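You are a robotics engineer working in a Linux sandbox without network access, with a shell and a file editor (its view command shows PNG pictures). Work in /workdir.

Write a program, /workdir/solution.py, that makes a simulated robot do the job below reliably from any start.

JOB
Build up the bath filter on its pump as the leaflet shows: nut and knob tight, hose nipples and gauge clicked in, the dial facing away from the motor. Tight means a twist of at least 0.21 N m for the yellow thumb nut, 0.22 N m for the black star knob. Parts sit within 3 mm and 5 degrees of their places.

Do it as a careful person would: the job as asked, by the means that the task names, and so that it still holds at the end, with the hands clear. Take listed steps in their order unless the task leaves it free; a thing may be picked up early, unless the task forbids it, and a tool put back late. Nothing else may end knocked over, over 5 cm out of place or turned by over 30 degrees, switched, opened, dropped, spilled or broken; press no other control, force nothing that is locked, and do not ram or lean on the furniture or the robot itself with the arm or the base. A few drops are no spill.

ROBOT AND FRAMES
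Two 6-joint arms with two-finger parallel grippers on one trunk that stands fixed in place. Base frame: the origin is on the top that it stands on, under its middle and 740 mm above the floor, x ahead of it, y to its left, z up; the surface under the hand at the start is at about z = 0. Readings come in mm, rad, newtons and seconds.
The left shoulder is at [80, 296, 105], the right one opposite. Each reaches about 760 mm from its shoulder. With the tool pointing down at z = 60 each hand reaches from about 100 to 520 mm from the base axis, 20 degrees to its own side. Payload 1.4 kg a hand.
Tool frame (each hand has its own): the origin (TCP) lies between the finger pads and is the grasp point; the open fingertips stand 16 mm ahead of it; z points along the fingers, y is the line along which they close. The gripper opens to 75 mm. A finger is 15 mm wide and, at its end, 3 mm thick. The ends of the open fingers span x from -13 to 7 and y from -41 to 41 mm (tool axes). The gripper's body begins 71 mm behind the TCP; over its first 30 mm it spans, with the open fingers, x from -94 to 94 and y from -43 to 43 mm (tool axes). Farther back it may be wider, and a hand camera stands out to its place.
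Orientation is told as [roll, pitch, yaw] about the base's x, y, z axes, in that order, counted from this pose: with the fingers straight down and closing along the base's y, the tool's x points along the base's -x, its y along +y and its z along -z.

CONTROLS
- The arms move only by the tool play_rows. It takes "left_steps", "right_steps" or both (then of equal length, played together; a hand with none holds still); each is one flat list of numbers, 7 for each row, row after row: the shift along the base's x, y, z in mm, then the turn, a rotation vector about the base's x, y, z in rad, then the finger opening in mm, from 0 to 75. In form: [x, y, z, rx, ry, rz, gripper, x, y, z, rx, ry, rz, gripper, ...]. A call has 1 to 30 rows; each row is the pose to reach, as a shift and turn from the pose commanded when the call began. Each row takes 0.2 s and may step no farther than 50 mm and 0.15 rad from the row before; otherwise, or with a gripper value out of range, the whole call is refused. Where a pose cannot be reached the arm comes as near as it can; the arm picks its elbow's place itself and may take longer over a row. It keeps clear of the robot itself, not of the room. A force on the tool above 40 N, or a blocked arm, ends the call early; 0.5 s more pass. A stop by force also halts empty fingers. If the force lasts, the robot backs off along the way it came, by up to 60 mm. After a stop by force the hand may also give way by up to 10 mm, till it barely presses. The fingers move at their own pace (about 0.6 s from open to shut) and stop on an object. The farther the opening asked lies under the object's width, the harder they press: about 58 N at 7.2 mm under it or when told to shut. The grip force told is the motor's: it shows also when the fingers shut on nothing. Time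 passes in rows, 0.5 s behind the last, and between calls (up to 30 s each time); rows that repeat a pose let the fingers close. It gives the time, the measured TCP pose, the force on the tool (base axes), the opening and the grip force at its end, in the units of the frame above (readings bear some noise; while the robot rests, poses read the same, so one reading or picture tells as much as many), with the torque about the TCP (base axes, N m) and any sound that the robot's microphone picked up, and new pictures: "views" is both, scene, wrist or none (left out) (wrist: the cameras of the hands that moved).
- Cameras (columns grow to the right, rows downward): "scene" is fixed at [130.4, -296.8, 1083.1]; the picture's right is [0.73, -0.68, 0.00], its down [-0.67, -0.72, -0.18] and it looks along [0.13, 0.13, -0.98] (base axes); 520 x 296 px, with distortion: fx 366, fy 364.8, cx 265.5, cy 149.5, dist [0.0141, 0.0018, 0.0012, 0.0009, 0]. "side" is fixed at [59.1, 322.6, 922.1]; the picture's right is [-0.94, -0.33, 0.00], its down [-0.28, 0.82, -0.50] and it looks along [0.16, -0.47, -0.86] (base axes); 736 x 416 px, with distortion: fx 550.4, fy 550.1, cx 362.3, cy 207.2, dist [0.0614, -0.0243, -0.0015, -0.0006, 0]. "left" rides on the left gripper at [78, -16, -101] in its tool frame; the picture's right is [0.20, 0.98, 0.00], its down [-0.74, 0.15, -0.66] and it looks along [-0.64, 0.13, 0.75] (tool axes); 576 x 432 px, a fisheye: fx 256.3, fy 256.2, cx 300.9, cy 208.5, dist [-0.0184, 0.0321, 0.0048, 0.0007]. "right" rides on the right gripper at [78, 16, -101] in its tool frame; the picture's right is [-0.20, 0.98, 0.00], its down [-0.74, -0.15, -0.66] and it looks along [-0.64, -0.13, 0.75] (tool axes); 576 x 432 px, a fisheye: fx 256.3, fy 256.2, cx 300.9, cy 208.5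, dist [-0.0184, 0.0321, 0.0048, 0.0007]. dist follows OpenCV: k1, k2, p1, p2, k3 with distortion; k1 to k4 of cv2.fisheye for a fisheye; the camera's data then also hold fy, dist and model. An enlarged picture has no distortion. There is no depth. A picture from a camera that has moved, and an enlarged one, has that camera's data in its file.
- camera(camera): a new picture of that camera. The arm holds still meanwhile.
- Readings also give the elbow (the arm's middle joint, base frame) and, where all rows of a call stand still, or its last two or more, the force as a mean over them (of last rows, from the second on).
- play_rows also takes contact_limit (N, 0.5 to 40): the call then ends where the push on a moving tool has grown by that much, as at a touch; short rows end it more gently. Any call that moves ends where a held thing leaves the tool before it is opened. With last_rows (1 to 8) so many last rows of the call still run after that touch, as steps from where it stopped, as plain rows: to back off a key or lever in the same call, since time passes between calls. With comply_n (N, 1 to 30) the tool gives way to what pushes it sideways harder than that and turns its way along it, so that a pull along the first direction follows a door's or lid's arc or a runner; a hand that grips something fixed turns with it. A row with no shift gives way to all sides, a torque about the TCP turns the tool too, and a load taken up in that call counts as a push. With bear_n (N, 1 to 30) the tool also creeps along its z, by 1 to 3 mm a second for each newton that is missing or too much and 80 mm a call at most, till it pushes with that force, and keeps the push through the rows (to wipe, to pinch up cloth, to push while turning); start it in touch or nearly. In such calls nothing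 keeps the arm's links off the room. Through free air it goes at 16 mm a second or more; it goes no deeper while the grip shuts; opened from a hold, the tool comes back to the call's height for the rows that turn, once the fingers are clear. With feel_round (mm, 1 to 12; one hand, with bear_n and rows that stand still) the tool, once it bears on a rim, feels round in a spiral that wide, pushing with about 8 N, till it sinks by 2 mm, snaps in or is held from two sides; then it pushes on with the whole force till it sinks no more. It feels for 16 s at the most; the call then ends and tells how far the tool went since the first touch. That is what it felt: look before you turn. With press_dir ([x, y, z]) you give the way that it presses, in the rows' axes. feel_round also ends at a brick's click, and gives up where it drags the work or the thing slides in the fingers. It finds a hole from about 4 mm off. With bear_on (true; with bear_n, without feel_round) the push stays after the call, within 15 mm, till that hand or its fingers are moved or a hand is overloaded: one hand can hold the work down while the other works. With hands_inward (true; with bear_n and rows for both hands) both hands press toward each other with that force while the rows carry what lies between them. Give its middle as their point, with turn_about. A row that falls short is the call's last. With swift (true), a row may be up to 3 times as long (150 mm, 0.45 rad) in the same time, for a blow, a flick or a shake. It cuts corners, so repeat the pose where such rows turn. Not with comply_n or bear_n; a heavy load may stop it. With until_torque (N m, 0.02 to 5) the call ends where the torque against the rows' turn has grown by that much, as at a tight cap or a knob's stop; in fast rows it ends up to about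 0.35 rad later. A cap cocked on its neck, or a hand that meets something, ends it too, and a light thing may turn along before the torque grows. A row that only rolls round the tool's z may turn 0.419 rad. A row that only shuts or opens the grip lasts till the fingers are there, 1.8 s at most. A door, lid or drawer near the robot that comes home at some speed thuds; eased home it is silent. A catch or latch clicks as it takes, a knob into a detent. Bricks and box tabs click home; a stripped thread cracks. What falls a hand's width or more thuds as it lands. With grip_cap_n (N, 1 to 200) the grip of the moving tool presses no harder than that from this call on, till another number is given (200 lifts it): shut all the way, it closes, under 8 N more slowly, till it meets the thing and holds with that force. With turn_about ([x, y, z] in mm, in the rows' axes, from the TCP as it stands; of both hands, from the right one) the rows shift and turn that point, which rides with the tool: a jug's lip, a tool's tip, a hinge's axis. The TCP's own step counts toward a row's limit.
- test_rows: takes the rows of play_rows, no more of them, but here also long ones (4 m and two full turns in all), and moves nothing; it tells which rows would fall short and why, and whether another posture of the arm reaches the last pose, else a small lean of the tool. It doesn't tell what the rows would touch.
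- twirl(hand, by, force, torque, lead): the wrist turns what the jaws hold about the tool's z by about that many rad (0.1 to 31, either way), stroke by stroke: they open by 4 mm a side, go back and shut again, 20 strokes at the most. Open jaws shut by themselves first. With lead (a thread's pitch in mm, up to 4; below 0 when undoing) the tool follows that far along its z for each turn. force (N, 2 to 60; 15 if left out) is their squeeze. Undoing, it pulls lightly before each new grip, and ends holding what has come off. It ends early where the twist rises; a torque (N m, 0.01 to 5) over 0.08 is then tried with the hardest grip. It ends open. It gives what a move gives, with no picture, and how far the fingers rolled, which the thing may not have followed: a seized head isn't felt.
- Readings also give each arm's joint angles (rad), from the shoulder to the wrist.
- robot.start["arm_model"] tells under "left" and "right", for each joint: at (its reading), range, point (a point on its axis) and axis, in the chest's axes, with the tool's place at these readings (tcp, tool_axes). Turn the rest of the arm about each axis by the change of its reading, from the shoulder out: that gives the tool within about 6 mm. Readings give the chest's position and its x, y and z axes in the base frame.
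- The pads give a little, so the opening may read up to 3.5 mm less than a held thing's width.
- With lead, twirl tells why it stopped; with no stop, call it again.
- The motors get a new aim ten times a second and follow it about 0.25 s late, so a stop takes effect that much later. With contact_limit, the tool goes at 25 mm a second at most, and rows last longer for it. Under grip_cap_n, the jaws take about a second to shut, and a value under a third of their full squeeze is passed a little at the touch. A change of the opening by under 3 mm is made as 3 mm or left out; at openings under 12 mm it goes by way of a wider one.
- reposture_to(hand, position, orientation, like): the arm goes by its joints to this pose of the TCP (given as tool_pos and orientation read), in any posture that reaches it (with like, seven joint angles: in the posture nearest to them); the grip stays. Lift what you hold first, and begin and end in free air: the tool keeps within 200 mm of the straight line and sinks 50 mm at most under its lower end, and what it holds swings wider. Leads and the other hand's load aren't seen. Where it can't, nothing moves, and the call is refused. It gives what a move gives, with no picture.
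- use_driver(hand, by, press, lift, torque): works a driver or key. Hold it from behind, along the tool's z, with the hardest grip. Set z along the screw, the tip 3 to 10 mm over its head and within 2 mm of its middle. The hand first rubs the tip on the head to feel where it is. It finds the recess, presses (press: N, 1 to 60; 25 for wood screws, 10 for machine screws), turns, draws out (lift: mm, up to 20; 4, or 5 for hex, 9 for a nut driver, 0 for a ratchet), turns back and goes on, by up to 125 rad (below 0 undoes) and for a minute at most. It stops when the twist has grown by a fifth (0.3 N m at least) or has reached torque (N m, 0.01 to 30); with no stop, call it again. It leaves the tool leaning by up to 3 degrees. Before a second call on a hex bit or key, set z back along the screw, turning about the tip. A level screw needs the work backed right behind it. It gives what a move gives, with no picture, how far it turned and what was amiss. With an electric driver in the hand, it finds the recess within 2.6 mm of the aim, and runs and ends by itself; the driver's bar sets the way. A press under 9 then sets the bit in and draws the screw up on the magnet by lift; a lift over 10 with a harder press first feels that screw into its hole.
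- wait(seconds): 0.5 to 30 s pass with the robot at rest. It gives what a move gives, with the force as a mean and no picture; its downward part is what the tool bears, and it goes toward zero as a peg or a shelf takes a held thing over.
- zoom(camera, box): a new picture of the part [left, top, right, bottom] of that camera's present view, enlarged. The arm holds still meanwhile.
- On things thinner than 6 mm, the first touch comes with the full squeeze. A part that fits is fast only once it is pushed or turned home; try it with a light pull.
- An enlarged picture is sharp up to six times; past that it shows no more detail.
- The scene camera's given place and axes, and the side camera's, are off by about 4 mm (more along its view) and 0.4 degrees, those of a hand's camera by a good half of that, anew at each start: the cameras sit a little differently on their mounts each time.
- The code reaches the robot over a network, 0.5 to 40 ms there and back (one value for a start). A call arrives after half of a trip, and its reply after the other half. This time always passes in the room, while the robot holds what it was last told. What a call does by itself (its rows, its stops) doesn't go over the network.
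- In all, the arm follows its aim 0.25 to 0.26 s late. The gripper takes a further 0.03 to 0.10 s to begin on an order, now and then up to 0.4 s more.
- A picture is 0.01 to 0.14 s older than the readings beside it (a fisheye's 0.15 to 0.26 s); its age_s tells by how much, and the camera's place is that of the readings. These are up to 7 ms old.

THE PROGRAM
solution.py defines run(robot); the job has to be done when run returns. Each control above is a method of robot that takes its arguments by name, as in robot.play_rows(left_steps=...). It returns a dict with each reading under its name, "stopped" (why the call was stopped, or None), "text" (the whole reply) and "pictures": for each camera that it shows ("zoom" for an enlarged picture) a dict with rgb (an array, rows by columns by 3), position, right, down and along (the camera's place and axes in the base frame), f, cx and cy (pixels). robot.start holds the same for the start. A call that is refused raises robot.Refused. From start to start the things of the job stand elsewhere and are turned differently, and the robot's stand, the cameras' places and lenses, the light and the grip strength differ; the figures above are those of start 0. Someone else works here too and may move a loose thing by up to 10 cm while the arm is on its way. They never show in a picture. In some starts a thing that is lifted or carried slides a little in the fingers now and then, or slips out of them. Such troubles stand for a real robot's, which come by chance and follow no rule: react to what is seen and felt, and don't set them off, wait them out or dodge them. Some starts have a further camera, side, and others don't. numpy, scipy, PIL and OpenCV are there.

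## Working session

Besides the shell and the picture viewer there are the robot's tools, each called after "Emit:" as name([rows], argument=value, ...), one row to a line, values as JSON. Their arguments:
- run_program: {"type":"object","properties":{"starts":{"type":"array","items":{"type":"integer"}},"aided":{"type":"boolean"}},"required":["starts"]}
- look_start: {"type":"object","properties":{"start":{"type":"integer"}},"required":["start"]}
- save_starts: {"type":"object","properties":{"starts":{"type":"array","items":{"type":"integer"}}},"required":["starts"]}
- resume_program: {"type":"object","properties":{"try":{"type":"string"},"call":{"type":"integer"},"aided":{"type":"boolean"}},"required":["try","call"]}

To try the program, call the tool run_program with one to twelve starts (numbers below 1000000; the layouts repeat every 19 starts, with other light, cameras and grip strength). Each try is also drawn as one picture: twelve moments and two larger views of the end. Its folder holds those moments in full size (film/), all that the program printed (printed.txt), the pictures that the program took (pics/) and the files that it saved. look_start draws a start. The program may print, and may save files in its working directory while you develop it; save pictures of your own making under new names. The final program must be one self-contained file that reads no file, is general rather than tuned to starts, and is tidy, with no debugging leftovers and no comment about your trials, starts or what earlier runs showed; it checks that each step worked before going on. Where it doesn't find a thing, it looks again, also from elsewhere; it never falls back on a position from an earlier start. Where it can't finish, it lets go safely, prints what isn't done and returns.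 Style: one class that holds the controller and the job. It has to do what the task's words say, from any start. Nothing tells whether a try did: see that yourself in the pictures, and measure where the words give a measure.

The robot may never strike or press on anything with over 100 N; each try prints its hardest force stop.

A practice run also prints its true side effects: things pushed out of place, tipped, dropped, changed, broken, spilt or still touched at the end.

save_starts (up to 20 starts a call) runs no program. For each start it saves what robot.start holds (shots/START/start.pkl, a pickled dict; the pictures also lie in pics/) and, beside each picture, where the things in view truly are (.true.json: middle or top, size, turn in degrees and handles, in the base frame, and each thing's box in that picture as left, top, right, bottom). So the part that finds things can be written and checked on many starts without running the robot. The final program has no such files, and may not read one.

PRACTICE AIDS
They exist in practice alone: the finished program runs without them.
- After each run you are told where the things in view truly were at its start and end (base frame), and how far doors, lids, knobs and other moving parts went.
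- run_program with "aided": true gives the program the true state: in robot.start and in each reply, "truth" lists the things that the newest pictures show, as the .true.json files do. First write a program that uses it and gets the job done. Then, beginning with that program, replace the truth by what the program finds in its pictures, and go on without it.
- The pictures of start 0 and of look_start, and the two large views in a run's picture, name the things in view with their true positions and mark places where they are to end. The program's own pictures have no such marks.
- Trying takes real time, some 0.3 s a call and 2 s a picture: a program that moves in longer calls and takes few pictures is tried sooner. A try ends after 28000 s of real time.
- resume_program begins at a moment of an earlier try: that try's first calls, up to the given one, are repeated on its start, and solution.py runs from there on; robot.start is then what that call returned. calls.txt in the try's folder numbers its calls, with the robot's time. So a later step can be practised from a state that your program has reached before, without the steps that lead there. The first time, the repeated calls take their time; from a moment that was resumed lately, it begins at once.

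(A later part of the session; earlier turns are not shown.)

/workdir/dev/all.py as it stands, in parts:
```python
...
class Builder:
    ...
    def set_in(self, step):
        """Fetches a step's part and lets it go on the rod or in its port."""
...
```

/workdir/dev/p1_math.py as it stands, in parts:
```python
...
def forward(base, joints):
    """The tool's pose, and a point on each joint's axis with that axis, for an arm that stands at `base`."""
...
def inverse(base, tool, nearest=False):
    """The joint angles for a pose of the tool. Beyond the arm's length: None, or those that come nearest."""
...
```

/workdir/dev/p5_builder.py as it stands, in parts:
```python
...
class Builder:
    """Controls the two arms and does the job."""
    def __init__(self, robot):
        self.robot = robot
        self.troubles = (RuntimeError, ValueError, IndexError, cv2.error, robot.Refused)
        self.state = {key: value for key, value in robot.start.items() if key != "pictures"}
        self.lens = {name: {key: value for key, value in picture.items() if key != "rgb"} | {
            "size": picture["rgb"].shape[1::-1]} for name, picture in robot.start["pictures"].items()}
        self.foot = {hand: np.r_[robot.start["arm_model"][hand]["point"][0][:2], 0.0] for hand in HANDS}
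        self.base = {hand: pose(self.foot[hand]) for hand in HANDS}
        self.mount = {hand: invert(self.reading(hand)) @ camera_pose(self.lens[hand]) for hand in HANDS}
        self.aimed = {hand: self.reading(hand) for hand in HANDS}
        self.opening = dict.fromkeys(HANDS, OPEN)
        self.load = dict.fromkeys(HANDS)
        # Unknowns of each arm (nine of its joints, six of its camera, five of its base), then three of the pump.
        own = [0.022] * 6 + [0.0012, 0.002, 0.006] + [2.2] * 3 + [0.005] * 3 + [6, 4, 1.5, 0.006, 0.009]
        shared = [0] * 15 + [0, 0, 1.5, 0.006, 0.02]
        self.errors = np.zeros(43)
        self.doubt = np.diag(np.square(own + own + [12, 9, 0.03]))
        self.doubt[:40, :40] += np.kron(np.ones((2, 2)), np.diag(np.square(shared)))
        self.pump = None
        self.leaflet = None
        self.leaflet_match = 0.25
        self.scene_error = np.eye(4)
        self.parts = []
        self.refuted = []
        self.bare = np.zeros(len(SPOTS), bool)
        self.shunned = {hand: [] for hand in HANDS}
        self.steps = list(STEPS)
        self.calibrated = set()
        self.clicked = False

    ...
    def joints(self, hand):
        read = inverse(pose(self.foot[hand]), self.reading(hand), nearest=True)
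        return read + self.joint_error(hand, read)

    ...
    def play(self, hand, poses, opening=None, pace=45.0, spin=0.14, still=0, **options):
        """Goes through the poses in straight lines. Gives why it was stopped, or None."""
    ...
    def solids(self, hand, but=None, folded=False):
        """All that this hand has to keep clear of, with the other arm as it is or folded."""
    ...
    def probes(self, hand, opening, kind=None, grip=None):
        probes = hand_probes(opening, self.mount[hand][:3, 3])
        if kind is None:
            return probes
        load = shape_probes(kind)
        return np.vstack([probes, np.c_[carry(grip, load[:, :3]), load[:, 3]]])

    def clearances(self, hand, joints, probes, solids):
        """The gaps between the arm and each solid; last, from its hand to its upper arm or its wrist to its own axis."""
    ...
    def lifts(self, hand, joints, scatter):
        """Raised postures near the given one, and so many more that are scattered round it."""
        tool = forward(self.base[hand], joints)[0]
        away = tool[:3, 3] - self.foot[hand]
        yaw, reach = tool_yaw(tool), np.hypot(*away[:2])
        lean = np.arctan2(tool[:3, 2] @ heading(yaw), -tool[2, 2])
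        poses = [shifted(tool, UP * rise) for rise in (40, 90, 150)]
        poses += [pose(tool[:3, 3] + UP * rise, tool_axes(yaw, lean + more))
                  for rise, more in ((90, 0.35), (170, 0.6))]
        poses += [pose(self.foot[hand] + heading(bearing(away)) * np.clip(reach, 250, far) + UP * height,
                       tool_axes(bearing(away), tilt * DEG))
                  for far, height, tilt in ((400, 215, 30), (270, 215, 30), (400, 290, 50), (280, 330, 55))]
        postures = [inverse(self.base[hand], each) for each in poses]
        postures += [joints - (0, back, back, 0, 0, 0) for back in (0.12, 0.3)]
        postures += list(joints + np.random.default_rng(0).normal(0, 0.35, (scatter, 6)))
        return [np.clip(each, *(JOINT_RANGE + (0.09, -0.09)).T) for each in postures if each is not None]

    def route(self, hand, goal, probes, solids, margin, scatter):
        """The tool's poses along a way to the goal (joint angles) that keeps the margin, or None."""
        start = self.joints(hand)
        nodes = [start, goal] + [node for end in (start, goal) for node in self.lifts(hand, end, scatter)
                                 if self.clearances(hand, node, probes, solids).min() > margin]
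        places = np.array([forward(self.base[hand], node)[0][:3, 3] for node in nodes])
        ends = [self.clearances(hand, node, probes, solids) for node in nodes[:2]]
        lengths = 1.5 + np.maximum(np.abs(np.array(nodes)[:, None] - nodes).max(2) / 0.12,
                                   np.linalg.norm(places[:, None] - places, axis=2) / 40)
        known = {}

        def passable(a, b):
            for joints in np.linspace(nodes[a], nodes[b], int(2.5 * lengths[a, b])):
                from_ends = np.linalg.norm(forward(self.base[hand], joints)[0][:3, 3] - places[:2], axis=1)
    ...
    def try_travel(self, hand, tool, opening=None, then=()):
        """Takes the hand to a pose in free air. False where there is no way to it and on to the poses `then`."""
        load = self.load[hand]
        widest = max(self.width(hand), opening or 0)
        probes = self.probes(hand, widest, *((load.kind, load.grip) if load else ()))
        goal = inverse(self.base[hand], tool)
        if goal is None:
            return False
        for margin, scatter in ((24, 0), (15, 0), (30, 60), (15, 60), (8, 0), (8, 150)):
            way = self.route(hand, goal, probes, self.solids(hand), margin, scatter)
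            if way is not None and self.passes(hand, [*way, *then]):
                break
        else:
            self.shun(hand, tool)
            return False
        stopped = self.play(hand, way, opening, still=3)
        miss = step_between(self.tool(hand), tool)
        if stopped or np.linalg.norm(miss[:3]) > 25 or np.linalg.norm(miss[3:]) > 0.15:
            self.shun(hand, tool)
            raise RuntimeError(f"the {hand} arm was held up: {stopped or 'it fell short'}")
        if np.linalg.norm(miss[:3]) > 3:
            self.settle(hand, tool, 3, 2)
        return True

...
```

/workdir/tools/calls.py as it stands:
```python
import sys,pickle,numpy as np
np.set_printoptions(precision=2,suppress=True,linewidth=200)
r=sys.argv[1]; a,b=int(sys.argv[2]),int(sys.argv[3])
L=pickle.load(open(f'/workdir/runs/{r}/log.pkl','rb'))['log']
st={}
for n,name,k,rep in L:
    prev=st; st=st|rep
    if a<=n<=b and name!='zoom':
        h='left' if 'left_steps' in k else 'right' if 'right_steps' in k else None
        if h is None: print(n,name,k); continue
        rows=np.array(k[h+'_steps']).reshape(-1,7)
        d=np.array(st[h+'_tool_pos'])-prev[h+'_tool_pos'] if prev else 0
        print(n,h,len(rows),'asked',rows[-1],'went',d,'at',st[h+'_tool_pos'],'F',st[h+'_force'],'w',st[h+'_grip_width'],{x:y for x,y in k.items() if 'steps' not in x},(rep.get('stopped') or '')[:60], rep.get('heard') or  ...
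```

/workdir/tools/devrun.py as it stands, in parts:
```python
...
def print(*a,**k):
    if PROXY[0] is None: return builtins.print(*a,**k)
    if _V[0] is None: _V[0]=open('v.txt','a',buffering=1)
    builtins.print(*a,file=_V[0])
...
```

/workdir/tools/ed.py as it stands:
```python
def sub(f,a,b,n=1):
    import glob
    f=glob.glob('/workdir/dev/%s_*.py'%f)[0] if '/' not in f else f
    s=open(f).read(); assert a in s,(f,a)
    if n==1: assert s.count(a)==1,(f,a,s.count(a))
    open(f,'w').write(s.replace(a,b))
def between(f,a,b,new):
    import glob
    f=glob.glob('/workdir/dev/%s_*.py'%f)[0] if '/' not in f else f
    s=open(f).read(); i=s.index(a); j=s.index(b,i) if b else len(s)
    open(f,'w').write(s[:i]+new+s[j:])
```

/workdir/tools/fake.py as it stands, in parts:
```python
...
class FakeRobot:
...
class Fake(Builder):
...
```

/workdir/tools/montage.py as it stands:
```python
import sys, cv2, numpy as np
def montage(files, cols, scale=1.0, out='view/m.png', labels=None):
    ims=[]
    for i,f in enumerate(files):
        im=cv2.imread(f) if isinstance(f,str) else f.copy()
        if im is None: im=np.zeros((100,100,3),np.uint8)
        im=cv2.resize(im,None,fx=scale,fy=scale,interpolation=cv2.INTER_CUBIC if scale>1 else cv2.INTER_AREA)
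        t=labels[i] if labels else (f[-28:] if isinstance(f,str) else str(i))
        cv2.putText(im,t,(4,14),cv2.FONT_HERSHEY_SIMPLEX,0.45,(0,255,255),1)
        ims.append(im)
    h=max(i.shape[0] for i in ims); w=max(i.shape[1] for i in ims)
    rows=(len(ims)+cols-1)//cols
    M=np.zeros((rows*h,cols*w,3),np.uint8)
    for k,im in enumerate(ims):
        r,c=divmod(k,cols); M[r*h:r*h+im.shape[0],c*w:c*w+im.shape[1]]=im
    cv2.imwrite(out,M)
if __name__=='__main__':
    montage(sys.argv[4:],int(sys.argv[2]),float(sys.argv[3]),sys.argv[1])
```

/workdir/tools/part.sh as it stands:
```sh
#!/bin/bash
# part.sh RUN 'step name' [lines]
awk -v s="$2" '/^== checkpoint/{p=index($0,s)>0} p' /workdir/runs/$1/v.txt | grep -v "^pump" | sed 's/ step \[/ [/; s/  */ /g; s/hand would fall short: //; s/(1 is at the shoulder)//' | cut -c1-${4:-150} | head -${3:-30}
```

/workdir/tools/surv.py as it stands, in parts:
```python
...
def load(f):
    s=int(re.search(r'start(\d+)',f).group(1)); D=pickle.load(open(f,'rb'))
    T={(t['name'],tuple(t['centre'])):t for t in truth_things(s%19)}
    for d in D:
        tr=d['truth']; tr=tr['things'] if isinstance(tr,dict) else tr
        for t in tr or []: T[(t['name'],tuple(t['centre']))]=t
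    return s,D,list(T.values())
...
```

```bash
cd /workdir/tools; cat fake.py; cat mock.py; cat rand.py
```

```text
"""The job on a kinematic stand-in with perfect sight: finds dead ends of the planners."""
import sys; sys.path.insert(0,'/workdir/tools')
from mock import *
import devrun
LAY=pickle.load(open('/workdir/tools/layouts.pkl','rb'))
class FakeRobot:
    class Refused(Exception): pass
    n=0
    def test_rows(self,**k): return {'text':'every row is in reach'}
class Fake(Builder):
    noise=1.5
    def call(self,control,**k):
        h='left' if 'left_steps' in k else 'right'; rows=np.reshape(k[h+'_steps'],(-1,7)); self.robot.n+=1
        d=np.diff(np.vstack([np.zeros(6),rows[:,:6]]),axis=0)
        assert len(rows)<=30 and np.linalg.norm(d[:,:3],axis=1).max()<=50 and np.linalg.norm(d[:,3:],axis=1).max()<=.15
        T=nudged(self.reading(h),rows[-1,:6]); self.state['t']+=.2*len(rows)+.5
        self.state[h+'_tool_pos']=T[:3,3]; self.state[h+'_orientation']=Rotation.from_matrix(T[:3,:3]@np.diag([-1.,1,-1])).as_euler('xyz')
        self.state[h+'_grip_width']=rows[-1,6] or self.next_width
        if 'bear_n' in k: self.clicked=True
        return {'stopped':None}
    def see_fingers(self,h): return True
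    def see_pump(self,h): return self.pump
    def see_loose(self,h,part,doubt):
        if doubt>3 and not getattr(part,'seen',0):
            part.pose=shifted(swung(part.pose,middle(part),UP*self.rng.normal()*.05),self.rng.normal(size=3)*(1,1,.3)*self.noise); part.seen=1
        return True
    def see_load(self,h): return True
    def see_standing(self,h,part,seat,rises):
        part.pose=flat_pose(*seat[:3,3]+UP*rises[0],bearing(part.pose[:3,0])); return rises[0]
    def overview(self): return None
    def glance(self,h): return None
    def note(self,v,*a):
        for q in self.parts: q.score=1.0
    def survey(self): pass
    def pick(self,plan):
        self.next_width=plan.way.width; self.trace.append('%s%d%s'%(plan.hand[0],plan.way.lean,'' if plan.spot is None else '*')+':%.0f'%plan.cost)
        return super().pick(plan)
    def plan_drag(self,part):
        t=time.time(); p=super().plan_drag(part); self.next_width=0
        self.trace.append('[drag %s %d,%d '%(part.kind,*middle(part)[:2])+('none' if p is None else '%s by %d,%d dip %d cost %.0f'%(p.hand[0],*p.shift[:2],np.degrees(np.arccos(-p.run[0][2,2])),p.cost))+' %.0fs]'%(time.time()-t)); return p
    def straddle(self,step,part,plan):
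        self.next_width=plan.width; self.trace.append('(%s%d/%.0f %.0f:%.0f)'%(plan.hand[0],plan.width,plan.lean/DEG,plan.turn/DEG,plan.cost))
        return super().straddle(step,part,plan)
    def screw(self,step,part):
        plan=self.plan_turn(step,part,-140*DEG); self.straddle(step,part,plan); part.pose=self.pump@pose(step.seat)
        self.play(plan.hand,[shifted(self.tool(plan.hand),25*UP)])
def layout(s,seed=0,moved=0):
    b=bare(s); b.__class__=Fake; b.robot=FakeRobot(); b.rng=np.random.default_rng(seed); b.trace=[]
    b.pump,b.leaflet,W=LAY[s]; b.bare[:]=True
    for name,kind,c,hd in W:
        b.parts.append(SimpleNamespace(name=name,kind=kind,tint=TINT[name],pose=resting(kind,c[0],c[1],hd if kind in FITTINGS else 0),fitted=False,shiny=False,score=1.0,tone=np.array([0,0,name=='white disc'])))
    if seed:
        for h in HANDS: b.errors[b.unknowns(h)[:6]]=b.rng.normal(size=6)*.02
    return b
def skip(b,n):
    for st in STEPS[:n]:
        al=b.candidates(st)[0]; q=max(al,key=lambda q:q.tone[2]); q.fitted=True; q.pose=b.pump@pose(st.seat); b.steps.pop(0)
devrun.print=lambda *a,**k:None
Builder.do=devrun._do
if __name__=='__main__':
    first,seed=int(sys.argv[1]),int(sys.argv[2])
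    for s in map(int,sys.argv[3:]):
        b=layout(s,seed); skip(b,first); t0=time.time()
        lib.print=lambda *a:b.trace.append('<<%s>>'%a[0])
        b.build()
        builtins.print(s,' '.join(b.trace)[:900],'| t=%.0f calls %d cpu %.0f'%(b.state['t'],b.robot.n,time.time()-t0),flush=True)
"""Offline layouts with true places, arms folded."""
from devrun import *
class R:
    class Refused(Exception): pass
def setj(b,h,q):
    T=forward(pose(b.foot[h]),np.array(q,float))[0]; b.state[h+'_tool_pos']=T[:3,3]; b.state[h+'_orientation']=Rotation.from_matrix(T[:3,:3]@np.diag([-1.,1,-1])).as_euler('xyz')
def bare(s=0):
    r=R(); r.start=pickle.load(open(f'/workdir/shots/{s%19}/start.pkl','rb')); b=Builder(r)
    for h in HANDS: setj(b,h,[0,-.9,2.1,1.2,0,0]); b.aimed[h]=b.reading(h)
    return b
def tower(b,upto=10):
    for st in STEPS[:upto]: b.parts.append(SimpleNamespace(kind=st.kind,tint=st.tint,pose=b.pump@pose(st.seat),fitted=True,name=st.name))
"""Random layouts like the real ones, on the kinematic stand-in."""
from fake import *
import fake
def make(seed):
    rng=np.random.default_rng(seed); keys=list(LAY)+[0,7,0,7]; s=keys[rng.integers(len(keys))]; pump,_,W0=LAY[s]
    o=keys[rng.integers(len(keys))]; leaf=pump@invert(LAY[o][0])@LAY[o][1]
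    b=bare(s); W=[]; placed=[]
    P,S,B=packed(pump_solids(pump)),packed(stand_solids(b.foot)),packed(bench_solids(pump)[1:]+leaflet_solids(leaf))
    for name,kind,c,hd in W0:
        while True:
            y=rng.uniform(-70,460) if kind=='disc' else rng.uniform(-430,-50) if kind=='gauge' else rng.uniform(-400,100)
            c=carry(pump,(rng.uniform(-260,240),y,0)); hd=rng.uniform(-np.pi,np.pi)
            fr=resting(kind,c[0],c[1],hd if kind in FITTINGS else 0); pr=shape_probes(kind); pr=np.c_[carry(fr,pr[:,:3]),0*pr[:,3]]
            r=min(np.hypot(*(c-f)[:2]) for f in b.foot.values())
            local=carry(invert(leaf),c)
            if r>712 or r<92 or gaps(P,pr).min()<2 or gaps(S,pr).min()<6 or gaps(B,pr).min()<6 or (local[0]>-20 and abs(local[1])<230): continue
            if any(np.linalg.norm((c-q)[:2])<max(61,1.15*(R[kind]+R[k])+12) for q,k in placed): continue
            break
        placed.append((c,kind)); W.append((name,kind,c,hd))
    return s,(pump,leaf,W)
R={'disc':23,'nut':16,'sleeve':30,'lid':30,'knob':18,'nipple':27,'gauge':33}
def build(seed):
    s,L=make(seed); keep=LAY[s]; LAY[s]=L; b=layout(s,seed+1); LAY[s]=keep; return s,b
if __name__=='__main__':
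    for seed in range(int(sys.argv[1]),int(sys.argv[2])):
        s,b=build(seed); t0=time.time()
        lib.print=lambda *a:b.trace.append('<<%s>>'%a[0])
        b.build()
        odd=[t for t in b.trace if t[0] in '<[']
        builtins.print(seed,'L%d'%s,'OK' if not b.steps else 'FAIL',' '.join(odd)[:500],'| max',max([float(t.split(':')[1].rstrip(')')) for t in b.trace if t[0] in 'lr(']+[0]),'t=%.0f cpu %.0f'%(b.state['t'],time.time()-t0),flush=True)
```

```bash
cd /workdir/tools; export OMP_NUM_THREADS=1; cat > t_way.py <<'E'
from fake import *
import __main__
class Refused(Exception): pass
__main__.Refused=Refused
d='/workdir/runs/032_start121'
D=pickle.load(open(d+'/cp53.pkl','rb')); b=Fake.__new__(Fake); b.__dict__.update(D['b']); b.robot=FakeRobot(); b.rng=np.random.default_rng(0); b.trace=[]
b.trail={h:[] for h in HANDS}; b.leaflet_match=1
for q in b.parts: q.seen=1
lib.print=lambda *a:builtins.print(*a)
_r=Builder.route
def route(self,hand,goal,probes,solids,margin,scatter):
    t=time.time(); w=_r(self,hand,goal,probes,solids,margin,scatter)
    builtins.print('route',hand,self.joints(hand),'->',goal,margin,scatter,None if w is None else len(w),'%.1fs'%(time.time()-t),'ends',self.clearances(hand,self.joints(hand),probes,solids).min().round(),self.clearances(hand,goal,probes,solids).min().round()); return w
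Builder.route=route
t=time.time()
try: b.set_in(b.steps[0])
except RuntimeError as e: builtins.print(e)
builtins.print(b.trace,time.time()-t)
E
timeout 560 python t_way.py
```

```text
(no output)
```

```bash
cd /workdir/tools; export OMP_NUM_THREADS=1 OPENBLAS_NUM_THREADS=1; timeout 150 python -u t_way.py; uptime
```

```text
route left [-0.75  0.14  1.5   0.96 -0.01 -0.05] -> [-2.17 -0.39  2.45  0.74  0.45  0.89] 24 0 None 1.4s ends 33.0 18.0
route left [-0.75  0.14  1.5   0.96 -0.01 -0.05] -> [-2.17 -0.39  2.45  0.74  0.45  0.89] 15 0 None 2.3s ends 33.0 18.0
route left [-0.75  0.14  1.5   0.96 -0.01 -0.05] -> [-2.17 -0.39  2.45  0.74  0.45  0.89] 30 60 None 12.7s ends 33.0 18.0
route left [-0.75  0.14  1.5   0.96 -0.01 -0.05] -> [-2.17 -0.39  2.45  0.74  0.45  0.89] 15 60 None 25.0s ends 33.0 18.0
route left [-0.75  0.14  1.5   0.96 -0.01 -0.05] -> [-2.17 -0.39  2.45  0.74  0.45  0.89] 8 0 None 2.5s ends 33.0 18.0
route left [-0.75  0.14  1.5   0.96 -0.01 -0.05] -> [-2.17 -0.39  2.45  0.74  0.45  0.89] 8 150 None 91.9s ends 33.0 18.0
route left [-0.75  0.14  1.5   0.96 -0.01 -0.05] -> [-2.39 -0.39  2.43  0.68 -0.04 -0.11] 24 0 None 1.4s ends 33.0 27.0
route left [-0.75  0.14  1.5   0.96 -0.01 -0.05] -> [-2.39 -0.39  2.43  0.68 -0.04 -0.11] 15 0 None 1.8s ends 33.0 27.0
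 01:53:26 up 12:38,  0 users,  load average: 1.00, 0.97, 0.88
```

```bash
cd /workdir/tools; export OMP_NUM_THREADS=1 OPENBLAS_NUM_THREADS=1; python - <<'E'
from ed import *
sub('p5','''        postures += [joints - (0, back, back, 0, 0, 0) for back in (0.12, 0.3)]
''','''        postures += [joints - (0, back, back, 0, 0, 0) for back in (0.12, 0.3)] + [np.r_[joints[0], RESTING[1:]]]
''')
E
timeout 250 python -u t_way.py
```

```text
route left [-0.75  0.14  1.5   0.96 -0.01 -0.05] -> [-2.17 -0.39  2.45  0.74  0.45  0.89] 24 0 None 1.1s ends 33.0 18.0
route left [-0.75  0.14  1.5   0.96 -0.01 -0.05] -> [-2.17 -0.39  2.45  0.74  0.45  0.89] 15 0 None 1.4s ends 33.0 18.0
route left [-0.75  0.14  1.5   0.96 -0.01 -0.05] -> [-2.17 -0.39  2.45  0.74  0.45  0.89] 30 60 None 9.0s ends 33.0 18.0
route left [-0.75  0.14  1.5   0.96 -0.01 -0.05] -> [-2.17 -0.39  2.45  0.74  0.45  0.89] 15 60 None 17.8s ends 33.0 18.0
route left [-0.75  0.14  1.5   0.96 -0.01 -0.05] -> [-2.17 -0.39  2.45  0.74  0.45  0.89] 8 0 None 2.3s ends 33.0 18.0
route left [-0.75  0.14  1.5   0.96 -0.01 -0.05] -> [-2.17 -0.39  2.45  0.74  0.45  0.89] 8 150 None 97.7s ends 33.0 18.0
route left [-0.75  0.14  1.5   0.96 -0.01 -0.05] -> [-2.39 -0.39  2.43  0.68 -0.04 -0.11] 24 0 None 1.4s ends 33.0 27.0
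route left [-0.75  0.14  1.5   0.96 -0.01 -0.05] -> [-2.39 -0.39  2.43  0.68 -0.04 -0.11] 15 0 None 1.9s ends 33.0 27.0
route left [-0.75  0.14  1.5   0.96 -0.01 -0.05] -> [-2.39 -0.39  2.43  0.68 -0.04 -0.11] 30 60 None 13.1s ends 33.0 27.0
route left [-0.75  0.14  1.5   0.96 -0.01 -0.05] -> [-2.39 -0.39  2.43  0.68 -0.04 -0.11] 15 60 None 26.5s ends 33.0 27.0
route left [-0.75  0.14  1.5   0.96 -0.01 -0.05] -> [-2.39 -0.39  2.43  0.68 -0.04 -0.11] 8 0 None 2.6s ends 33.0 27.0
```

```bash
cd /workdir/tools; export OMP_NUM_THREADS=1 OPENBLAS_NUM_THREADS=1; cat > t_way2.py <<'E'
exec(open('t_way.py').read().split('_r=Builder.route')[0])
h='left'; P=b.probes(h,58); S=b.solids(h)
builtins.print(b.foot,b.joints('right'),len(S[0]))
for post_ in [RESTING[1:],(-1.2,2.3,1.2,0,0),(-1.0,2.1,1.45,0,0),(-1.2,2.0,1.45,0,0),(-0.9,2.4,1.0,0,0),(-0.9,2.1,1.2,1.0,0),(-0.9,2.1,1.2,-1.0,0),(-0.9,2.1,1.2,0,1.5)]:
    out=[]
    for sw in np.arange(-2.5,-0.9,0.15):
        c=b.clearances(h,np.r_[sw,post_],P,S); out.append('%.0f(%d)'%(c.min(),c.argmin()))
    builtins.print(post_,forward(b.base[h],np.r_[0,post_])[0][:3,3]-b.foot[h],' '.join(out))
E
timeout 250 python -u t_way2.py; grep -n "left_joint" /workdir/runs/032_start121/calls.txt | head -3; python - <<'E'
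import pickle,numpy as np
L=pickle.load(open('/workdir/runs/032_start121/log.pkl','rb'))['log']
for n,name,k,r in L:
    if n in(54,76,81): print(n,r['text'][:400])
    if n in (55,82): 
        print(n,np.round(np.reshape(k['left_steps'],(-1,7))[::3],2))
E
```

```text
{'left': array([ 60., 300.,   0.]), 'right': array([  60., -300.,    0.])} [ 0.01 -0.9   2.1   1.2   0.01  0.  ] 58
(-0.9, 2.1, 1.2, 0.0, 0.0) [148.     0.79 209.72] -38(18) -50(7) -68(7) -83(7) -94(7) -101(7) -103(7) -102(7) -96(7) -86(7) -73(7)
(-1.2, 2.3, 1.2, 0, 0) [113.86   0.86 174.61] -63(19) -79(7) -100(7) -118(7) -131(7) -139(7) -143(7) -141(7) -134(7) -122(7) -106(7)
(-1.0, 2.1, 1.45, 0, 0) [ 85.1    0.83 190.03] -51(18) -61(7) -81(7) -97(7) -108(7) -116(7) -119(7) -117(7) -111(7) -100(7) -86(7)
(-1.2, 2.0, 1.45, 0, 0) [ 65.2    0.75 230.66] -63(19) -79(7) -100(7) -118(7) -131(7) -139(7) -143(7) -141(7) -134(7) -122(7) -106(7)
(-0.9, 2.4, 1.0, 0, 0) [161.55   0.95 130.49] -38(18) -50(7) -68(7) -83(7) -94(7) -101(7) -103(7) -102(7) -96(7) -86(7) -73(7)
(-0.9, 2.1, 1.2, 1.0, 0) [  95.43 -139.25  264.95] -38(18) -50(7) -68(7) -83(7) -94(7) -101(7) -103(7) -102(7) -96(7) -86(7) -73(7)
(-0.9, 2.1, 1.2, -1.0, 0) [ 95.43 140.62 265.5 ] -38(18) -50(7) -68(7) -83(7) -94(7) -101(7) -103(7) -102(7) -96(7) -86(7) -73(7)
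(-0.9, 2.1, 1.2, 0, 1.5) [177.73  44.7  237.97] -38(18) -50(7) -68(7) -83(7) -94(7) -101(7) -103(7) -102(7) -96(7) -86(7) -73(7)
54 every row is in reach
55 [[-1.3730e+01  2.7050e+01 -1.5020e+01  5.0000e-02  7.0000e-02 -4.0000e-02
   5.8000e+01]
 [-6.9440e+01  1.0054e+02 -5.4110e+01  1.4000e-01  2.9000e-01 -1.7000e-01
   5.8000e+01]
 [-1.3549e+02  1.2470e+02 -7.8050e+01  1.8000e-01  4.6000e-01 -3.0000e-01
   5.8000e+01]
 [-2.0202e+02  9.4770e+01 -8.9240e+01  2.7000e-01  4.7000e-01 -4.6000e-01
   5.8000e+01]
 [-2.6964e+02  9.0690e+01 -1.0064e+02  3.8000e-01  4.5000e-01 -6.1000e-01
   5.8000e+01]
 [-3.2939e+02  1.0955e+02 -1.1238e+02  4.7000e-01  4.1000e-01 -7.7000e-01
   5.8000e+01]
 [-3.7436e+02  1.4562e+02 -1.2453e+02  5.6000e-01  3.4000e-01 -9.2000e-01
   5.8000e+01]
 [-4.0059e+02  1.9137e+02 -1.3715e+02  6.2000e-01  2.4000e-01 -1.0700e+00
   5.8000e+01]
 [-4.3067e+02  1.9992e+02 -1.3931e+02  5.4000e-01  3.2000e-01 -1.2600e+00
   5.8000e+01]
 [-4.6777e+02  1.8739e+02 -1.2756e+02  3.6000e-01  4.5000e-01 -1.4900e+00
   5.8000e+01]]
76 left hand would fall short: row 5, 6, 7, 8, 9 (row 5: the arm would meet the robot's body; short by 22.0 mm and 0.122 rad; another posture of the arm reaches the last pose)
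81 every row is in reach
82 [[ 5.8700e+00  1.0000e-01 -2.8300e+00  4.0000e-02  1.0000e-02  6.0000e-02
   0.0000e+00]
 [ 2.2350e+01  9.1000e-01 -9.7000e+00  1.7000e-01  3.0000e-02  2.3000e-01
   0.0000e+00]
 [ 3.6120e+01  2.9300e+00 -1.3190e+01  3.1000e-01  6.0000e-02  4.1000e-01
   0.0000e+00]
 [ 4.7740e+01  5.1100e+00 -1.4140e+01  4.4000e-01  1.1000e-01  5.9000e-01
   0.0000e+00]
 [ 8.7120e+01 -9.3700e+00 -2.5620e+01  4.0000e-01  9.0000e-02  9.1000e-01
   0.0000e+00]
 [ 1.2796e+02 -1.6820e+01 -3.6630e+01  3.7000e-01  8.0000e-02  1.2300e+00
   0.0000e+00]
 [ 1.6918e+02 -1.5320e+01 -4.7020e+01  3.2000e-01  8.0000e-02  1.5600e+00
   0.0000e+00]
 [ 2.0951e+02 -6.6300e+00 -5.6870e+01  2.7000e-01  7.0000e-02  1.8900e+00
   0.0000e+00]
 [ 2.4716e+02  1.0880e+01 -6.5940e+01  2.0000e-01  7.0000e-02  2.2200e+00
   0.0000e+00]
 [ 2.8136e+02  3.5150e+01 -7.4270e+01  1.1000e-01  6.0000e-02  2.5400e+00
   0.0000e+00]]
```

```bash
cd /workdir/tools; export OMP_NUM_THREADS=1 OPENBLAS_NUM_THREADS=1; python - <<'E'
from ed import *
sub('p5','''        self.steps = list(STEPS)
''','''        self.trail = {hand: [] for hand in HANDS}
        self.steps = list(STEPS)
''')
sub('p5','''        nodes = [start, goal] + [node for end in (start, goal) for node in self.lifts(hand, end, scatter)
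                                 if self.clearances(hand, node, probes, solids).min() > margin]
''','''        nodes = self.lifts(hand, start, scatter) + self.lifts(hand, goal, scatter) + self.trail[hand] * bool(scatter)
        nodes = [start, goal] + [node for node in nodes if self.clearances(hand, node, probes, solids).min() > margin]
''')
sub('p5','''        stopped = self.play(hand, way, opening, still=3)
''','''        self.trail[hand] = (self.trail[hand] + [inverse(self.base[hand], each, True) for each in way[::3]])[-25:]
        stopped = self.play(hand, way, opening, still=3)
''')
sub('p5','''        postures += list(joints + np.random.default_rng(0).normal(0, 0.35, (scatter, 6)))
''','''        postures += list(joints + np.random.default_rng(0).normal(0, (0.55, 0.17, 0.2, 0.3, 0.35, 0.5), (scatter, 6)))
''')
E
timeout 400 python -u t_way.py
```

```text
route left [-0.75  0.14  1.5   0.96 -0.01 -0.05] -> [-2.17 -0.39  2.45  0.74  0.45  0.89] 24 0 None 1.5s ends 33.0 18.0
route left [-0.75  0.14  1.5   0.96 -0.01 -0.05] -> [-2.17 -0.39  2.45  0.74  0.45  0.89] 15 0 None 2.2s ends 33.0 18.0
route left [-0.75  0.14  1.5   0.96 -0.01 -0.05] -> [-2.17 -0.39  2.45  0.74  0.45  0.89] 30 60 None 9.2s ends 33.0 18.0
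route left [-0.75  0.14  1.5   0.96 -0.01 -0.05] -> [-2.17 -0.39  2.45  0.74  0.45  0.89] 15 60 None 25.6s ends 33.0 18.0
route left [-0.75  0.14  1.5   0.96 -0.01 -0.05] -> [-2.17 -0.39  2.45  0.74  0.45  0.89] 8 0 None 2.9s ends 33.0 18.0
route left [-0.75  0.14  1.5   0.96 -0.01 -0.05] -> [-2.17 -0.39  2.45  0.74  0.45  0.89] 8 150 20 6.6s ends 33.0 18.0
route left [-2.17 -0.38  2.47  0.71  0.45  0.89] -> [-0.76  0.15  1.47  0.99 -0.02 -0.05] 24 0 None 0.1s ends 19.0 32.0
route left [-2.17 -0.38  2.47  0.71  0.45  0.89] -> [-0.76  0.15  1.47  0.99 -0.02 -0.05] 15 0 None 0.7s ends 19.0 32.0
route left [-2.17 -0.38  2.47  0.71  0.45  0.89] -> [-0.76  0.15  1.47  0.99 -0.02 -0.05] 30 60 None 4.1s ends 19.0 32.0
route left [-2.17 -0.38  2.47  0.71  0.45  0.89] -> [-0.76  0.15  1.47  0.99 -0.02 -0.05] 15 60 None 11.7s ends 19.0 32.0
route left [-2.17 -0.38  2.47  0.71  0.45  0.89] -> [-0.76  0.15  1.47  0.99 -0.02 -0.05] 8 0 None 1.2s ends 19.0 32.0
route left [-2.17 -0.38  2.47  0.71  0.45  0.89] -> [-0.76  0.15  1.47  0.99 -0.02 -0.05] 8 150 17 1.2s ends 19.0 32.0
['l31:3'] 67.71443104743958
```

```bash
cd /workdir; for r in 58 60 62 63 67 71 121; do echo "=== $r"; grep -B4 -A4 '^!! .*\(where it was\|not held\)' runs/032_start$r/v.txt | grep -v '^pump' | sed 's/ step \[/ [/; s/  */ /g' | cut -c1-170; done
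```

```text
=== 58
 [312] t=493 screw -> None
== checkpoint 312 t=492.8 sleeve
PLAN sleeve [432.55 59.68] left lean 30 cost 0.0 (0.2s)
 [315] fit84 see_loose sleeve [8.95 8.8 0.03] [-0.01 -0.01 0.04] sup 0.11 n 374 sur 1.0
!! sleeve: the sleeve is not where it was
parts blue nipple 310,24 1.08 h-50 | dark gauge 161,-201 1.08 h79 | red nipple 231,38 0.99 h105 | light lid 481,-78 0.98 | dark knob 101,89 0.74 | clear sleeve 393,-3 0.6
 [327] t=503 recover -> None
PLAN sleeve [393.04 -3.56] left lean 30 cost 0.0 (0.4s)
=== 60
 [741] fit172 see_pump [-2.08 0.68 4.09] [ 0.65 -0.13 0.18] sup 0.55 n 117 sur 4.3
 [744] fit173 see_pump [6.95 0.02 4.04] [ 0.49 -0.48 -0. ] sup 0.66 n 97 sur 5.2
 [747] t=1263 overlook -> True
 [748] fit174 see_loose nipple [ 4.04 6.5 -4.84] [-0.35 0.07 -3.47] sup 0.36 n 232 sur 2.5
!! red nipple: the nipple is not where it was
parts dark knob 211,218 0.60 | red nipple 358,131 0.53 h130
 [757] t=1270 recover -> None
--
PLAN red nipple [357.66 131.8 ] right lean 38 cost 11.2 via [370. 30.] (1.8s)
 [832] t=1420 overlook -> True
 [833] fit176 see_loose nipple [ 8.04 14.46 -15.82] [-0.75 0.46 -4.38] sup 0.73 n 232 sur 7.5
 [836] fit177 see_loose nipple [-3.35 1.71 3.87] [ 0.39 -0.03 1.19] sup 0.22 n 195 sur 4.2
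!! red nipple: the nipple is not where it was
parts red nipple 392,37 0.70 h54 | dark knob 211,218 0.60
 [846] t=1432 recover -> None
PLAN red nipple [392.9 37.71] left lean 32 cost 6.4 (0.1s)
=== 62
 [107] t=144 see_standing -> 0.21
== checkpoint 107 t=144.2 second blue grid
PLAN second blue grid [ 184.48 -101.58] right lean 31 cost 2.6 (1.0s)
 [110] fit23 see_loose disc [21.6 15.48 -0.01] [-0.03 -0.01 0.49] sup 0.23 n 216 sur 2.2
!! second blue grid: the disc is not where it was
parts blue nipple 259,-382 1.09 h-24 | dark gauge 108,-537 1.05 h-150 | red nipple 117,-408 1.01 h-110 | light disc 296,12 0.98 | blue disc 401,-80 0.98 | light lid 192,-
 [125] t=156 recover -> None
PLAN second blue grid [401.04 -80.1 ] right lean 31 cost 2.6 (2.3s)
=== 63
 [133] t=185 see_standing -> -0.20
== checkpoint 133 t=185.1 carbon disc
PLAN carbon disc [326.82 -49.98] right lean 31 cost 2.6 (2.1s)
 [136] fit30 see_loose disc [18.42 10.16 0.04] [-0. 0.01 0.06] sup 0.12 n 220 sur 1.7
!! carbon disc: the disc is not where it was
parts dark gauge 218,-619 1.07 h170 | light disc 167,16 0.99 | blue disc 243,-178 0.98 | light lid 150,-345 0.97 | yellow nut 464,-273 0.97 | dark disc 397,-48 0.93 | blu
 [148] t=196 recover -> None
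PLAN carbon disc [397.1 -48.95] right lean 31 cost 3.6 (2.4s)
--
== checkpoint 585 t=989.7 blue nipple
PLAN blue nipple [ 189.02 -249. ] right lean 0 cost 11.8 via [310. -30.] (0.9s)
 [587] t=998 overlook -> True
 [588] fit152 see_loose nipple [-1.45 1.42 -0.45] [0.01 0.04 1.7 ] sup 0.40 n 245 sur 0.7
!! blue nipple: the nipple is not where it was
parts red nipple 350,-418 0.89 h105 | blue nipple 196,-251 0.72 h165
 [600] t=1003 recover -> None
PLAN blue nipple [ 196.41 -251.49] right lean 0 cost 13.5 via [430. -90.] (1.9s)
=== 67
PLAN steel plate [422.51 366.88] left lean 23 cost 2.5 (1.3s)
 [268] fit55 see_loose disc [ 0.36 -1.3 0.03] [ 0.03 -0.04 0.05] sup 0.89 n 221 sur 0.3
 [273] fit56 see_loose disc [ 0.31 -0.5 -0.18] [ 0.04 -0. -0.02] sup 0.95 n 219 sur 0.5
 [277] STOP stopped in row 2 (left hand): the held thing left the tool; the commanded pose is now the measured one
!! steel plate: the disc is not held
parts blue nipple 272,130 1.02 h74 | light disc 420,366 0.98 | light lid 99,52 0.97 | red nipple 254,59 0.96 h-45 | yellow nut 311,308 0.96 | dark knob 172,-190 0.80 | da
 [292] t=392 recover -> None
PLAN steel plate [420.62 366.35] left lean 23 cost 2.5 (1.2s)
=== 71
 [44] fit1 see_pump [9.89 7.93 8.09] [-1.2 -3.98 2.85] sup 0.99 n 256 sur 2.7
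 [47] fit2 see_pump [-0.29 5.03 0.88] [ 0.68 0.04 -0.14] sup 0.99 n 257 sur 2.5
 [50] fit3 see_pump [ 2.1 -1.45 -0.1 ] [ 0.03 -0.11 -0.19] sup 0.97 n 255 sur 2.6
 [53] fit4 see_loose disc [ 0.46 20.02 26.26] [ 3.52 -0.72 -3.01] sup 0.19 n 175 sur 7.9
!! first blue grid: the disc is not where it was
parts blue nipple 130,-444 1.05 h165 | light disc 199,-97 0.98 | light disc 369,85 0.98 | blue disc 293,105 0.97 | blue disc 223,130 0.97 | blue disc 120,136 0.97 | yello
 [65] t=91 recover -> None
PLAN first blue grid [223.63 130.47] right lean 31 cost 2.5 (5.9s)
--
== checkpoint 635 t=1054.1 red nipple
PLAN red nipple [ 106.49 -383.69] right lean 10 cost 30.0 via [ 100. -120.] (5.2s)
 [638] t=1066 overlook -> True
 [639] fit170 see_loose nipple [ 0.19 -2.45 -0.21] [ 0.01 -0.01 -0.22] sup 0.40 n 271 sur 0.4
!! red nipple: the nipple is not where it was
parts red nipple 106,-385 0.46 h59
 [651] t=1074 recover -> None
=== 121
 [368] t=866 screw -> None
== checkpoint 368 t=865.6 sleeve
PLAN sleeve [379.36 -55.42] right lean 38 cost 0.1 (0.2s)
 [371] fit85 see_loose sleeve [ 5.85 14.02 0.54] [ 0. -0.03 -0.41] sup 0.11 n 355 sur 1.4
!! sleeve: the sleeve is not where it was
parts dark gauge 769,224 1.07 h-59 | blue nipple 556,111 1.02 h-50 | light lid 622,-124 0.97 | dark knob 393,122 0.74 | red nipple 472,145 0.72 h140 | clear sleeve 313,-6
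 [380] t=874 recover -> None
PLAN sleeve [313.81 -65.11] right lean 38 cost 0.0 (0.2s)
```

```bash
cd /workdir; tools/part.sh 032_start60 'red nipple' 90 170; tail -5 runs/032_start60/v.txt
```

```text
== checkpoint 726 t=1235.3 red nipple
PLAN red nipple [359.53 130.73] right lean 38 cost 11.9 via [400. 60.] (1.7s)
 [731] fit168 see_fingers [ 1.54 -0.52 -1.45] [0.18 0.02 0.15] sup 0.96 n 122 sur 1.1
 [732] fit169 see_pump [ 5.75 1.37 25.27] [ 2.14 -3.45 2.24] sup 0.72 n 96 sur 2.9
 [735] fit170 see_pump [-1.09 0.85 4.91] [ 0.82 -0.16 0.18] sup 0.57 n 123 sur 4.0
 [738] fit171 see_pump [2.53 0.91 0.6 ] [ 0.11 -0.13 -0.01] sup 0.75 n 96 sur 2.7
 [741] fit172 see_pump [-2.08 0.68 4.09] [ 0.65 -0.13 0.18] sup 0.55 n 117 sur 4.3
 [744] fit173 see_pump [6.95 0.02 4.04] [ 0.49 -0.48 -0. ] sup 0.66 n 97 sur 5.2
 [747] t=1263 overlook -> True
 [748] fit174 see_loose nipple [ 4.04 6.5 -4.84] [-0.35 0.07 -3.47] sup 0.36 n 232 sur 2.5
!! red nipple: the nipple is not where it was
parts dark knob 211,218 0.60 | red nipple 358,131 0.53 h130
 [757] t=1270 recover -> None
parts dark knob 211,218 0.60 | red nipple 358,131 0.54 h130
parts dark knob 211,218 0.60 | red nipple 358,131 0.54 h130
parts dark knob 211,218 0.60 | red nipple 358,131 0.54 h130
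parts dark knob 211,218 0.60 | red nipple 358,131 0.54 h130
parts dark knob 211,218 0.60 | red nipple 358,131 0.54 h130
parts dark knob 211,218 0.60 | red nipple 358,131 0.54 h130
parts dark knob 211,218 0.60 | red nipple 358,131 0.54 h130
parts dark knob 211,218 0.60 | red nipple 358,131 0.54 h130
parts dark knob 211,218 0.60 | red nipple 358,131 0.54 h130
parts dark knob 211,218 0.60 | red nipple 358,131 0.54 h130
parts dark knob 211,218 0.60 | red nipple 358,131 0.54 h130
parts dark knob 211,218 0.60 | red nipple 358,131 0.54 h130
PLAN red nipple [358.42 131.5 ] right lean 45 cost 19.6 via [370. 30.] (0.6s)
 [829] t=1415 overlook -> True
 [830] fit175 see_loose nipple [-1.66 -0.49 2.37] [ 0.15 -0.04 2.56] sup 0.42 n 229 sur 1.2
 [830] t=1415 pick -> False
PLAN red nipple [357.66 131.8 ] right lean 38 cost 11.2 via [370. 30.] (1.8s)
 [832] t=1420 overlook -> True
 [833] fit176 see_loose nipple [ 8.04 14.46 -15.82] [-0.75 0.46 -4.38] sup 0.73 n 232 sur 7.5
 [836] fit177 see_loose nipple [-3.35 1.71 3.87] [ 0.39 -0.03 1.19] sup 0.22 n 195 sur 4.2
!! red nipple: the nipple is not where it was
parts red nipple 392,37 0.70 h54 | dark knob 211,218 0.60
 [846] t=1432 recover -> None
PLAN red nipple [392.9 37.71] left lean 32 cost 6.4 (0.1s)
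 [848] t=1443 overlook -> True
 [849] fit178 see_loose nipple [-1.2 0.48 -1.13] [0.04 0.01 1.86] sup 0.76 n 237 sur 1.5
 [852] fit179 see_loose nipple [0.25 1.63 1.06] [ 0.09 -0.08 0.11] sup 0.84 n 205 sur 1.8
 [857] fit180 see_loose nipple [0.44 0.26 0.05] [ 0.11 -0.07 0.04] sup 0.80 n 186 sur 0.9
 [862] t=1456 pick -> True
 [865] fit181 see_pump [ 0.36 -0.03 1.44] [0.05 0.02 0.22] sup 1.00 n 55 sur 2.5
 [866] fit182 see_load nipple [-0.38 -0.26 -0.65] [ 0.13 -1.93 0.22] sup 0.90 n 59 sur 2.6
 [868] fit183 see_pump [-0.06 0.15 1.29] [-0.02 -0.02 0.18] sup 0.96 n 53 sur 2.1
 [869] fit184 see_load nipple [-0.57 -0.33 -0.48] [ 0.17 -2.03 0.29] sup 0.86 n 58 sur 2.8
 [869] t=1463 aim -> 4.96
 [872] t=1467 insert -> True
 [875] fit185 see_pump [-0.25 0.28 1.05] [-0.07 -0.03 0.22] sup 0.98 n 57 sur 2.2
 [876] fit186 see_standing nipple [-0.5 -0.38 -3.03] [ 0.17 0.05 -0. ] sup 0.84 n 153 sur 2.2
 [876] fit187 see_standing nipple [-0.5 -0.3 -4.99] [-0.01 0.05 -0. ] sup 0.88 n 153 sur 3.4
 [876] fit188 see_standing nipple [-0.48 -0.08 -6.97] [-0.55 0.05 -0. ] sup 0.88 n 153 sur 4.8
 [876] t=1470 see_standing -> -0.99
 [876] t=1470 plan_turn -> left lean 0 turn 0 cost 0.9
 [879] fit189 see_pump [-0.21 0.02 -0.64] [-0.01 0.02 -0.13] sup 0.89 n 89 sur 1.3
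 [880] fit190 see_standing nipple [0.34 0.86 0. ] [ 0.22 0.14 -0. ] sup 0.84 n 141 sur 1.4
 [880] fit191 see_standing nipple [ 0.27 0.75 -3.35] [ 0.47 -0.15 -0. ] sup 0.82 n 141 sur 2.6
 [880] fit192 see_standing nipple [ 0.2 0.63 -6.48] [ 0.53 -0.24 -0. ] sup 0.82 n 141 sur 4.5
 [880] t=1476 see_standing -> -0.08
 [881] t=1478 straddle -> -0.08
 [883] TEXT heard: snap
 [886] fit193 see_pump [ 0.02 0.65 -0.59] [-0.06 0.03 0.14] sup 0.97 n 86 sur 1.6
 [887] fit194 see_standing nipple [ 0.39 0.82 -1.39] [ 0.13 0.34 -0. ] sup 0.81 n 117 sur 1.7
 [887] fit195 see_standing nipple [ 0.15 0.41 -4.62] [ 0.12 0.17 -0. ] sup 0.80 n 118 sur 3.2
 [887] fit196 see_standing nipple [-0.91 -0.81 -3.49] [ 0.67 0.16 -0. ] sup 0.36 n 125 sur 3.1
 [887] t=1486 see_standing -> -1.39
 [887] t=1486 push_home -> None
errors left [-0.61 0.87 -0.01 0.31 -2.4 -3.79 0.02 -0.03 0.5 ] [ 3.08 0.25 -3.49] [-0.1 0.08 -0.33] base [-2.8 -0.29 -0.74] [-0.07 -1.04]
errors right [-1.33 2.28 2.85 0.02 -2.78 2.43 -0.27 0.09 0.06] [-1.66 0.25 1.41] [-0.13 0.05 -0.03] base [10.39 11.57 -1.36] [-0.87 -2.14]
scene_error [ 0.6 -3.63] pump [277.91 199.35]
time {'zoom': (274, 467), 'play_rows': (488, 1503), 'test_rows': (119, 208), 'camera': (8, 12)} cpu 304
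!! left: 0 real 2728 s
errors left [-0.61  0.87 -0.01  0.31 -2.4  -3.79  0.02 -0.03  0.5 ] [ 3.08  0.25 -3.49] [-0.1   0.08 -0.33] base [-2.8  -0.29 -0.74] [-0.07 -1.04]
errors right [-1.33  2.28  2.85  0.02 -2.78  2.43 -0.27  0.09  0.06] [-1.66  0.25  1.41] [-0.13  0.05 -0.03] base [10.39 11.57 -1.36] [-0.87 -2.14]
scene_error [ 0.6  -3.63] pump [277.91 199.35]
time {'zoom': (274, 467), 'play_rows': (488, 1503), 'test_rows': (119, 208), 'camera': (8, 12)} cpu 304
!! left: 0 real 2728 s
```

```bash
cd /workdir; python tools/montage.py view/a.png 4 0.6 $(for k in 169 170 171 172 173 174 175 176 177 178; do echo runs/032_start60/f$k.jpg; done); cd tools; python calls.py 032_start60 828 846 | cut -c1-200
```

```text
828 right 30 asked [381.96 171.42 145.33  -0.54  -0.79   1.6   31.  ] went [381.3 171.5 146.6] at [455.2, -364.1, 339.4] F [0.2, -0.6, 0.8] w 30.8 {}  
829 right 27 asked [ -95.24  491.41 -212.63   -0.42    0.21    1.5    31.  ] went [ -96.7  490.9 -214. ] at [358.5, 126.8, 125.4] F [-2.8, -2.5, -1.6] w 30.8 {}  
831 right 2 asked [ 1.93  0.38  2.41  0.   -0.    0.04 75.  ] went [0. 0. 0.] at [358.5, 126.8, 125.4] F [-2.8, -2.5, -1.6] w 30.8 {}  
832 right 5 asked [ 1.93  0.38  2.41  0.   -0.    0.04 19.  ] went [4.3 0.6 3.4] at [362.8, 127.4, 128.8] F [-4.3, -3.3, -2.7] w 18.6 {}  
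834 right 7 asked [  15.91    1.53 -101.48    0.13   -0.22    0.45   75.  ] went [0. 0. 0.] at [362.8, 127.4, 128.8] F [-4.3, -3.3, -2.7] w 18.6 {}  
835 right 9 asked [ 16.43  -0.3  -58.7    0.13  -0.22   0.45  19.  ] went [ 16.1   0.6 -60.2] at [378.9, 128.0, 68.6] F [-1.0, -0.9, -0.3] w 18.6 {}  
837 right 2 asked [-0.   -0.51 19.34 -0.    0.    0.   19.  ] went [-0.3 -0.7 18.1] at [378.6, 127.3, 86.7] F [-0.2, -0.4, -1.6] w 18.6 {}  
838 right 14 asked [-171.79 -433.83  146.59    0.35    0.18   -2.2    75.  ] went [0. 0. 0.] at [378.6, 127.3, 86.7] F [-0.2, -0.4, -1.6] w 18.6 {}  
839 right 30 asked [-172.02 -433.7   145.59    0.35    0.18   -2.2    19.  ] went [-171.7 -433.   147.3] at [206.9, -305.7, 234.0] F [0.6, -0.7, 1.3] w 18.6 {}  
840 right 1 asked [ 0.  0.  0.  0. -0. -0. 19.] went [0. 0. 0.] at [206.9, -305.7, 234.0] F [0.2, -0.1, 0.9] w 18.6 {}  
```

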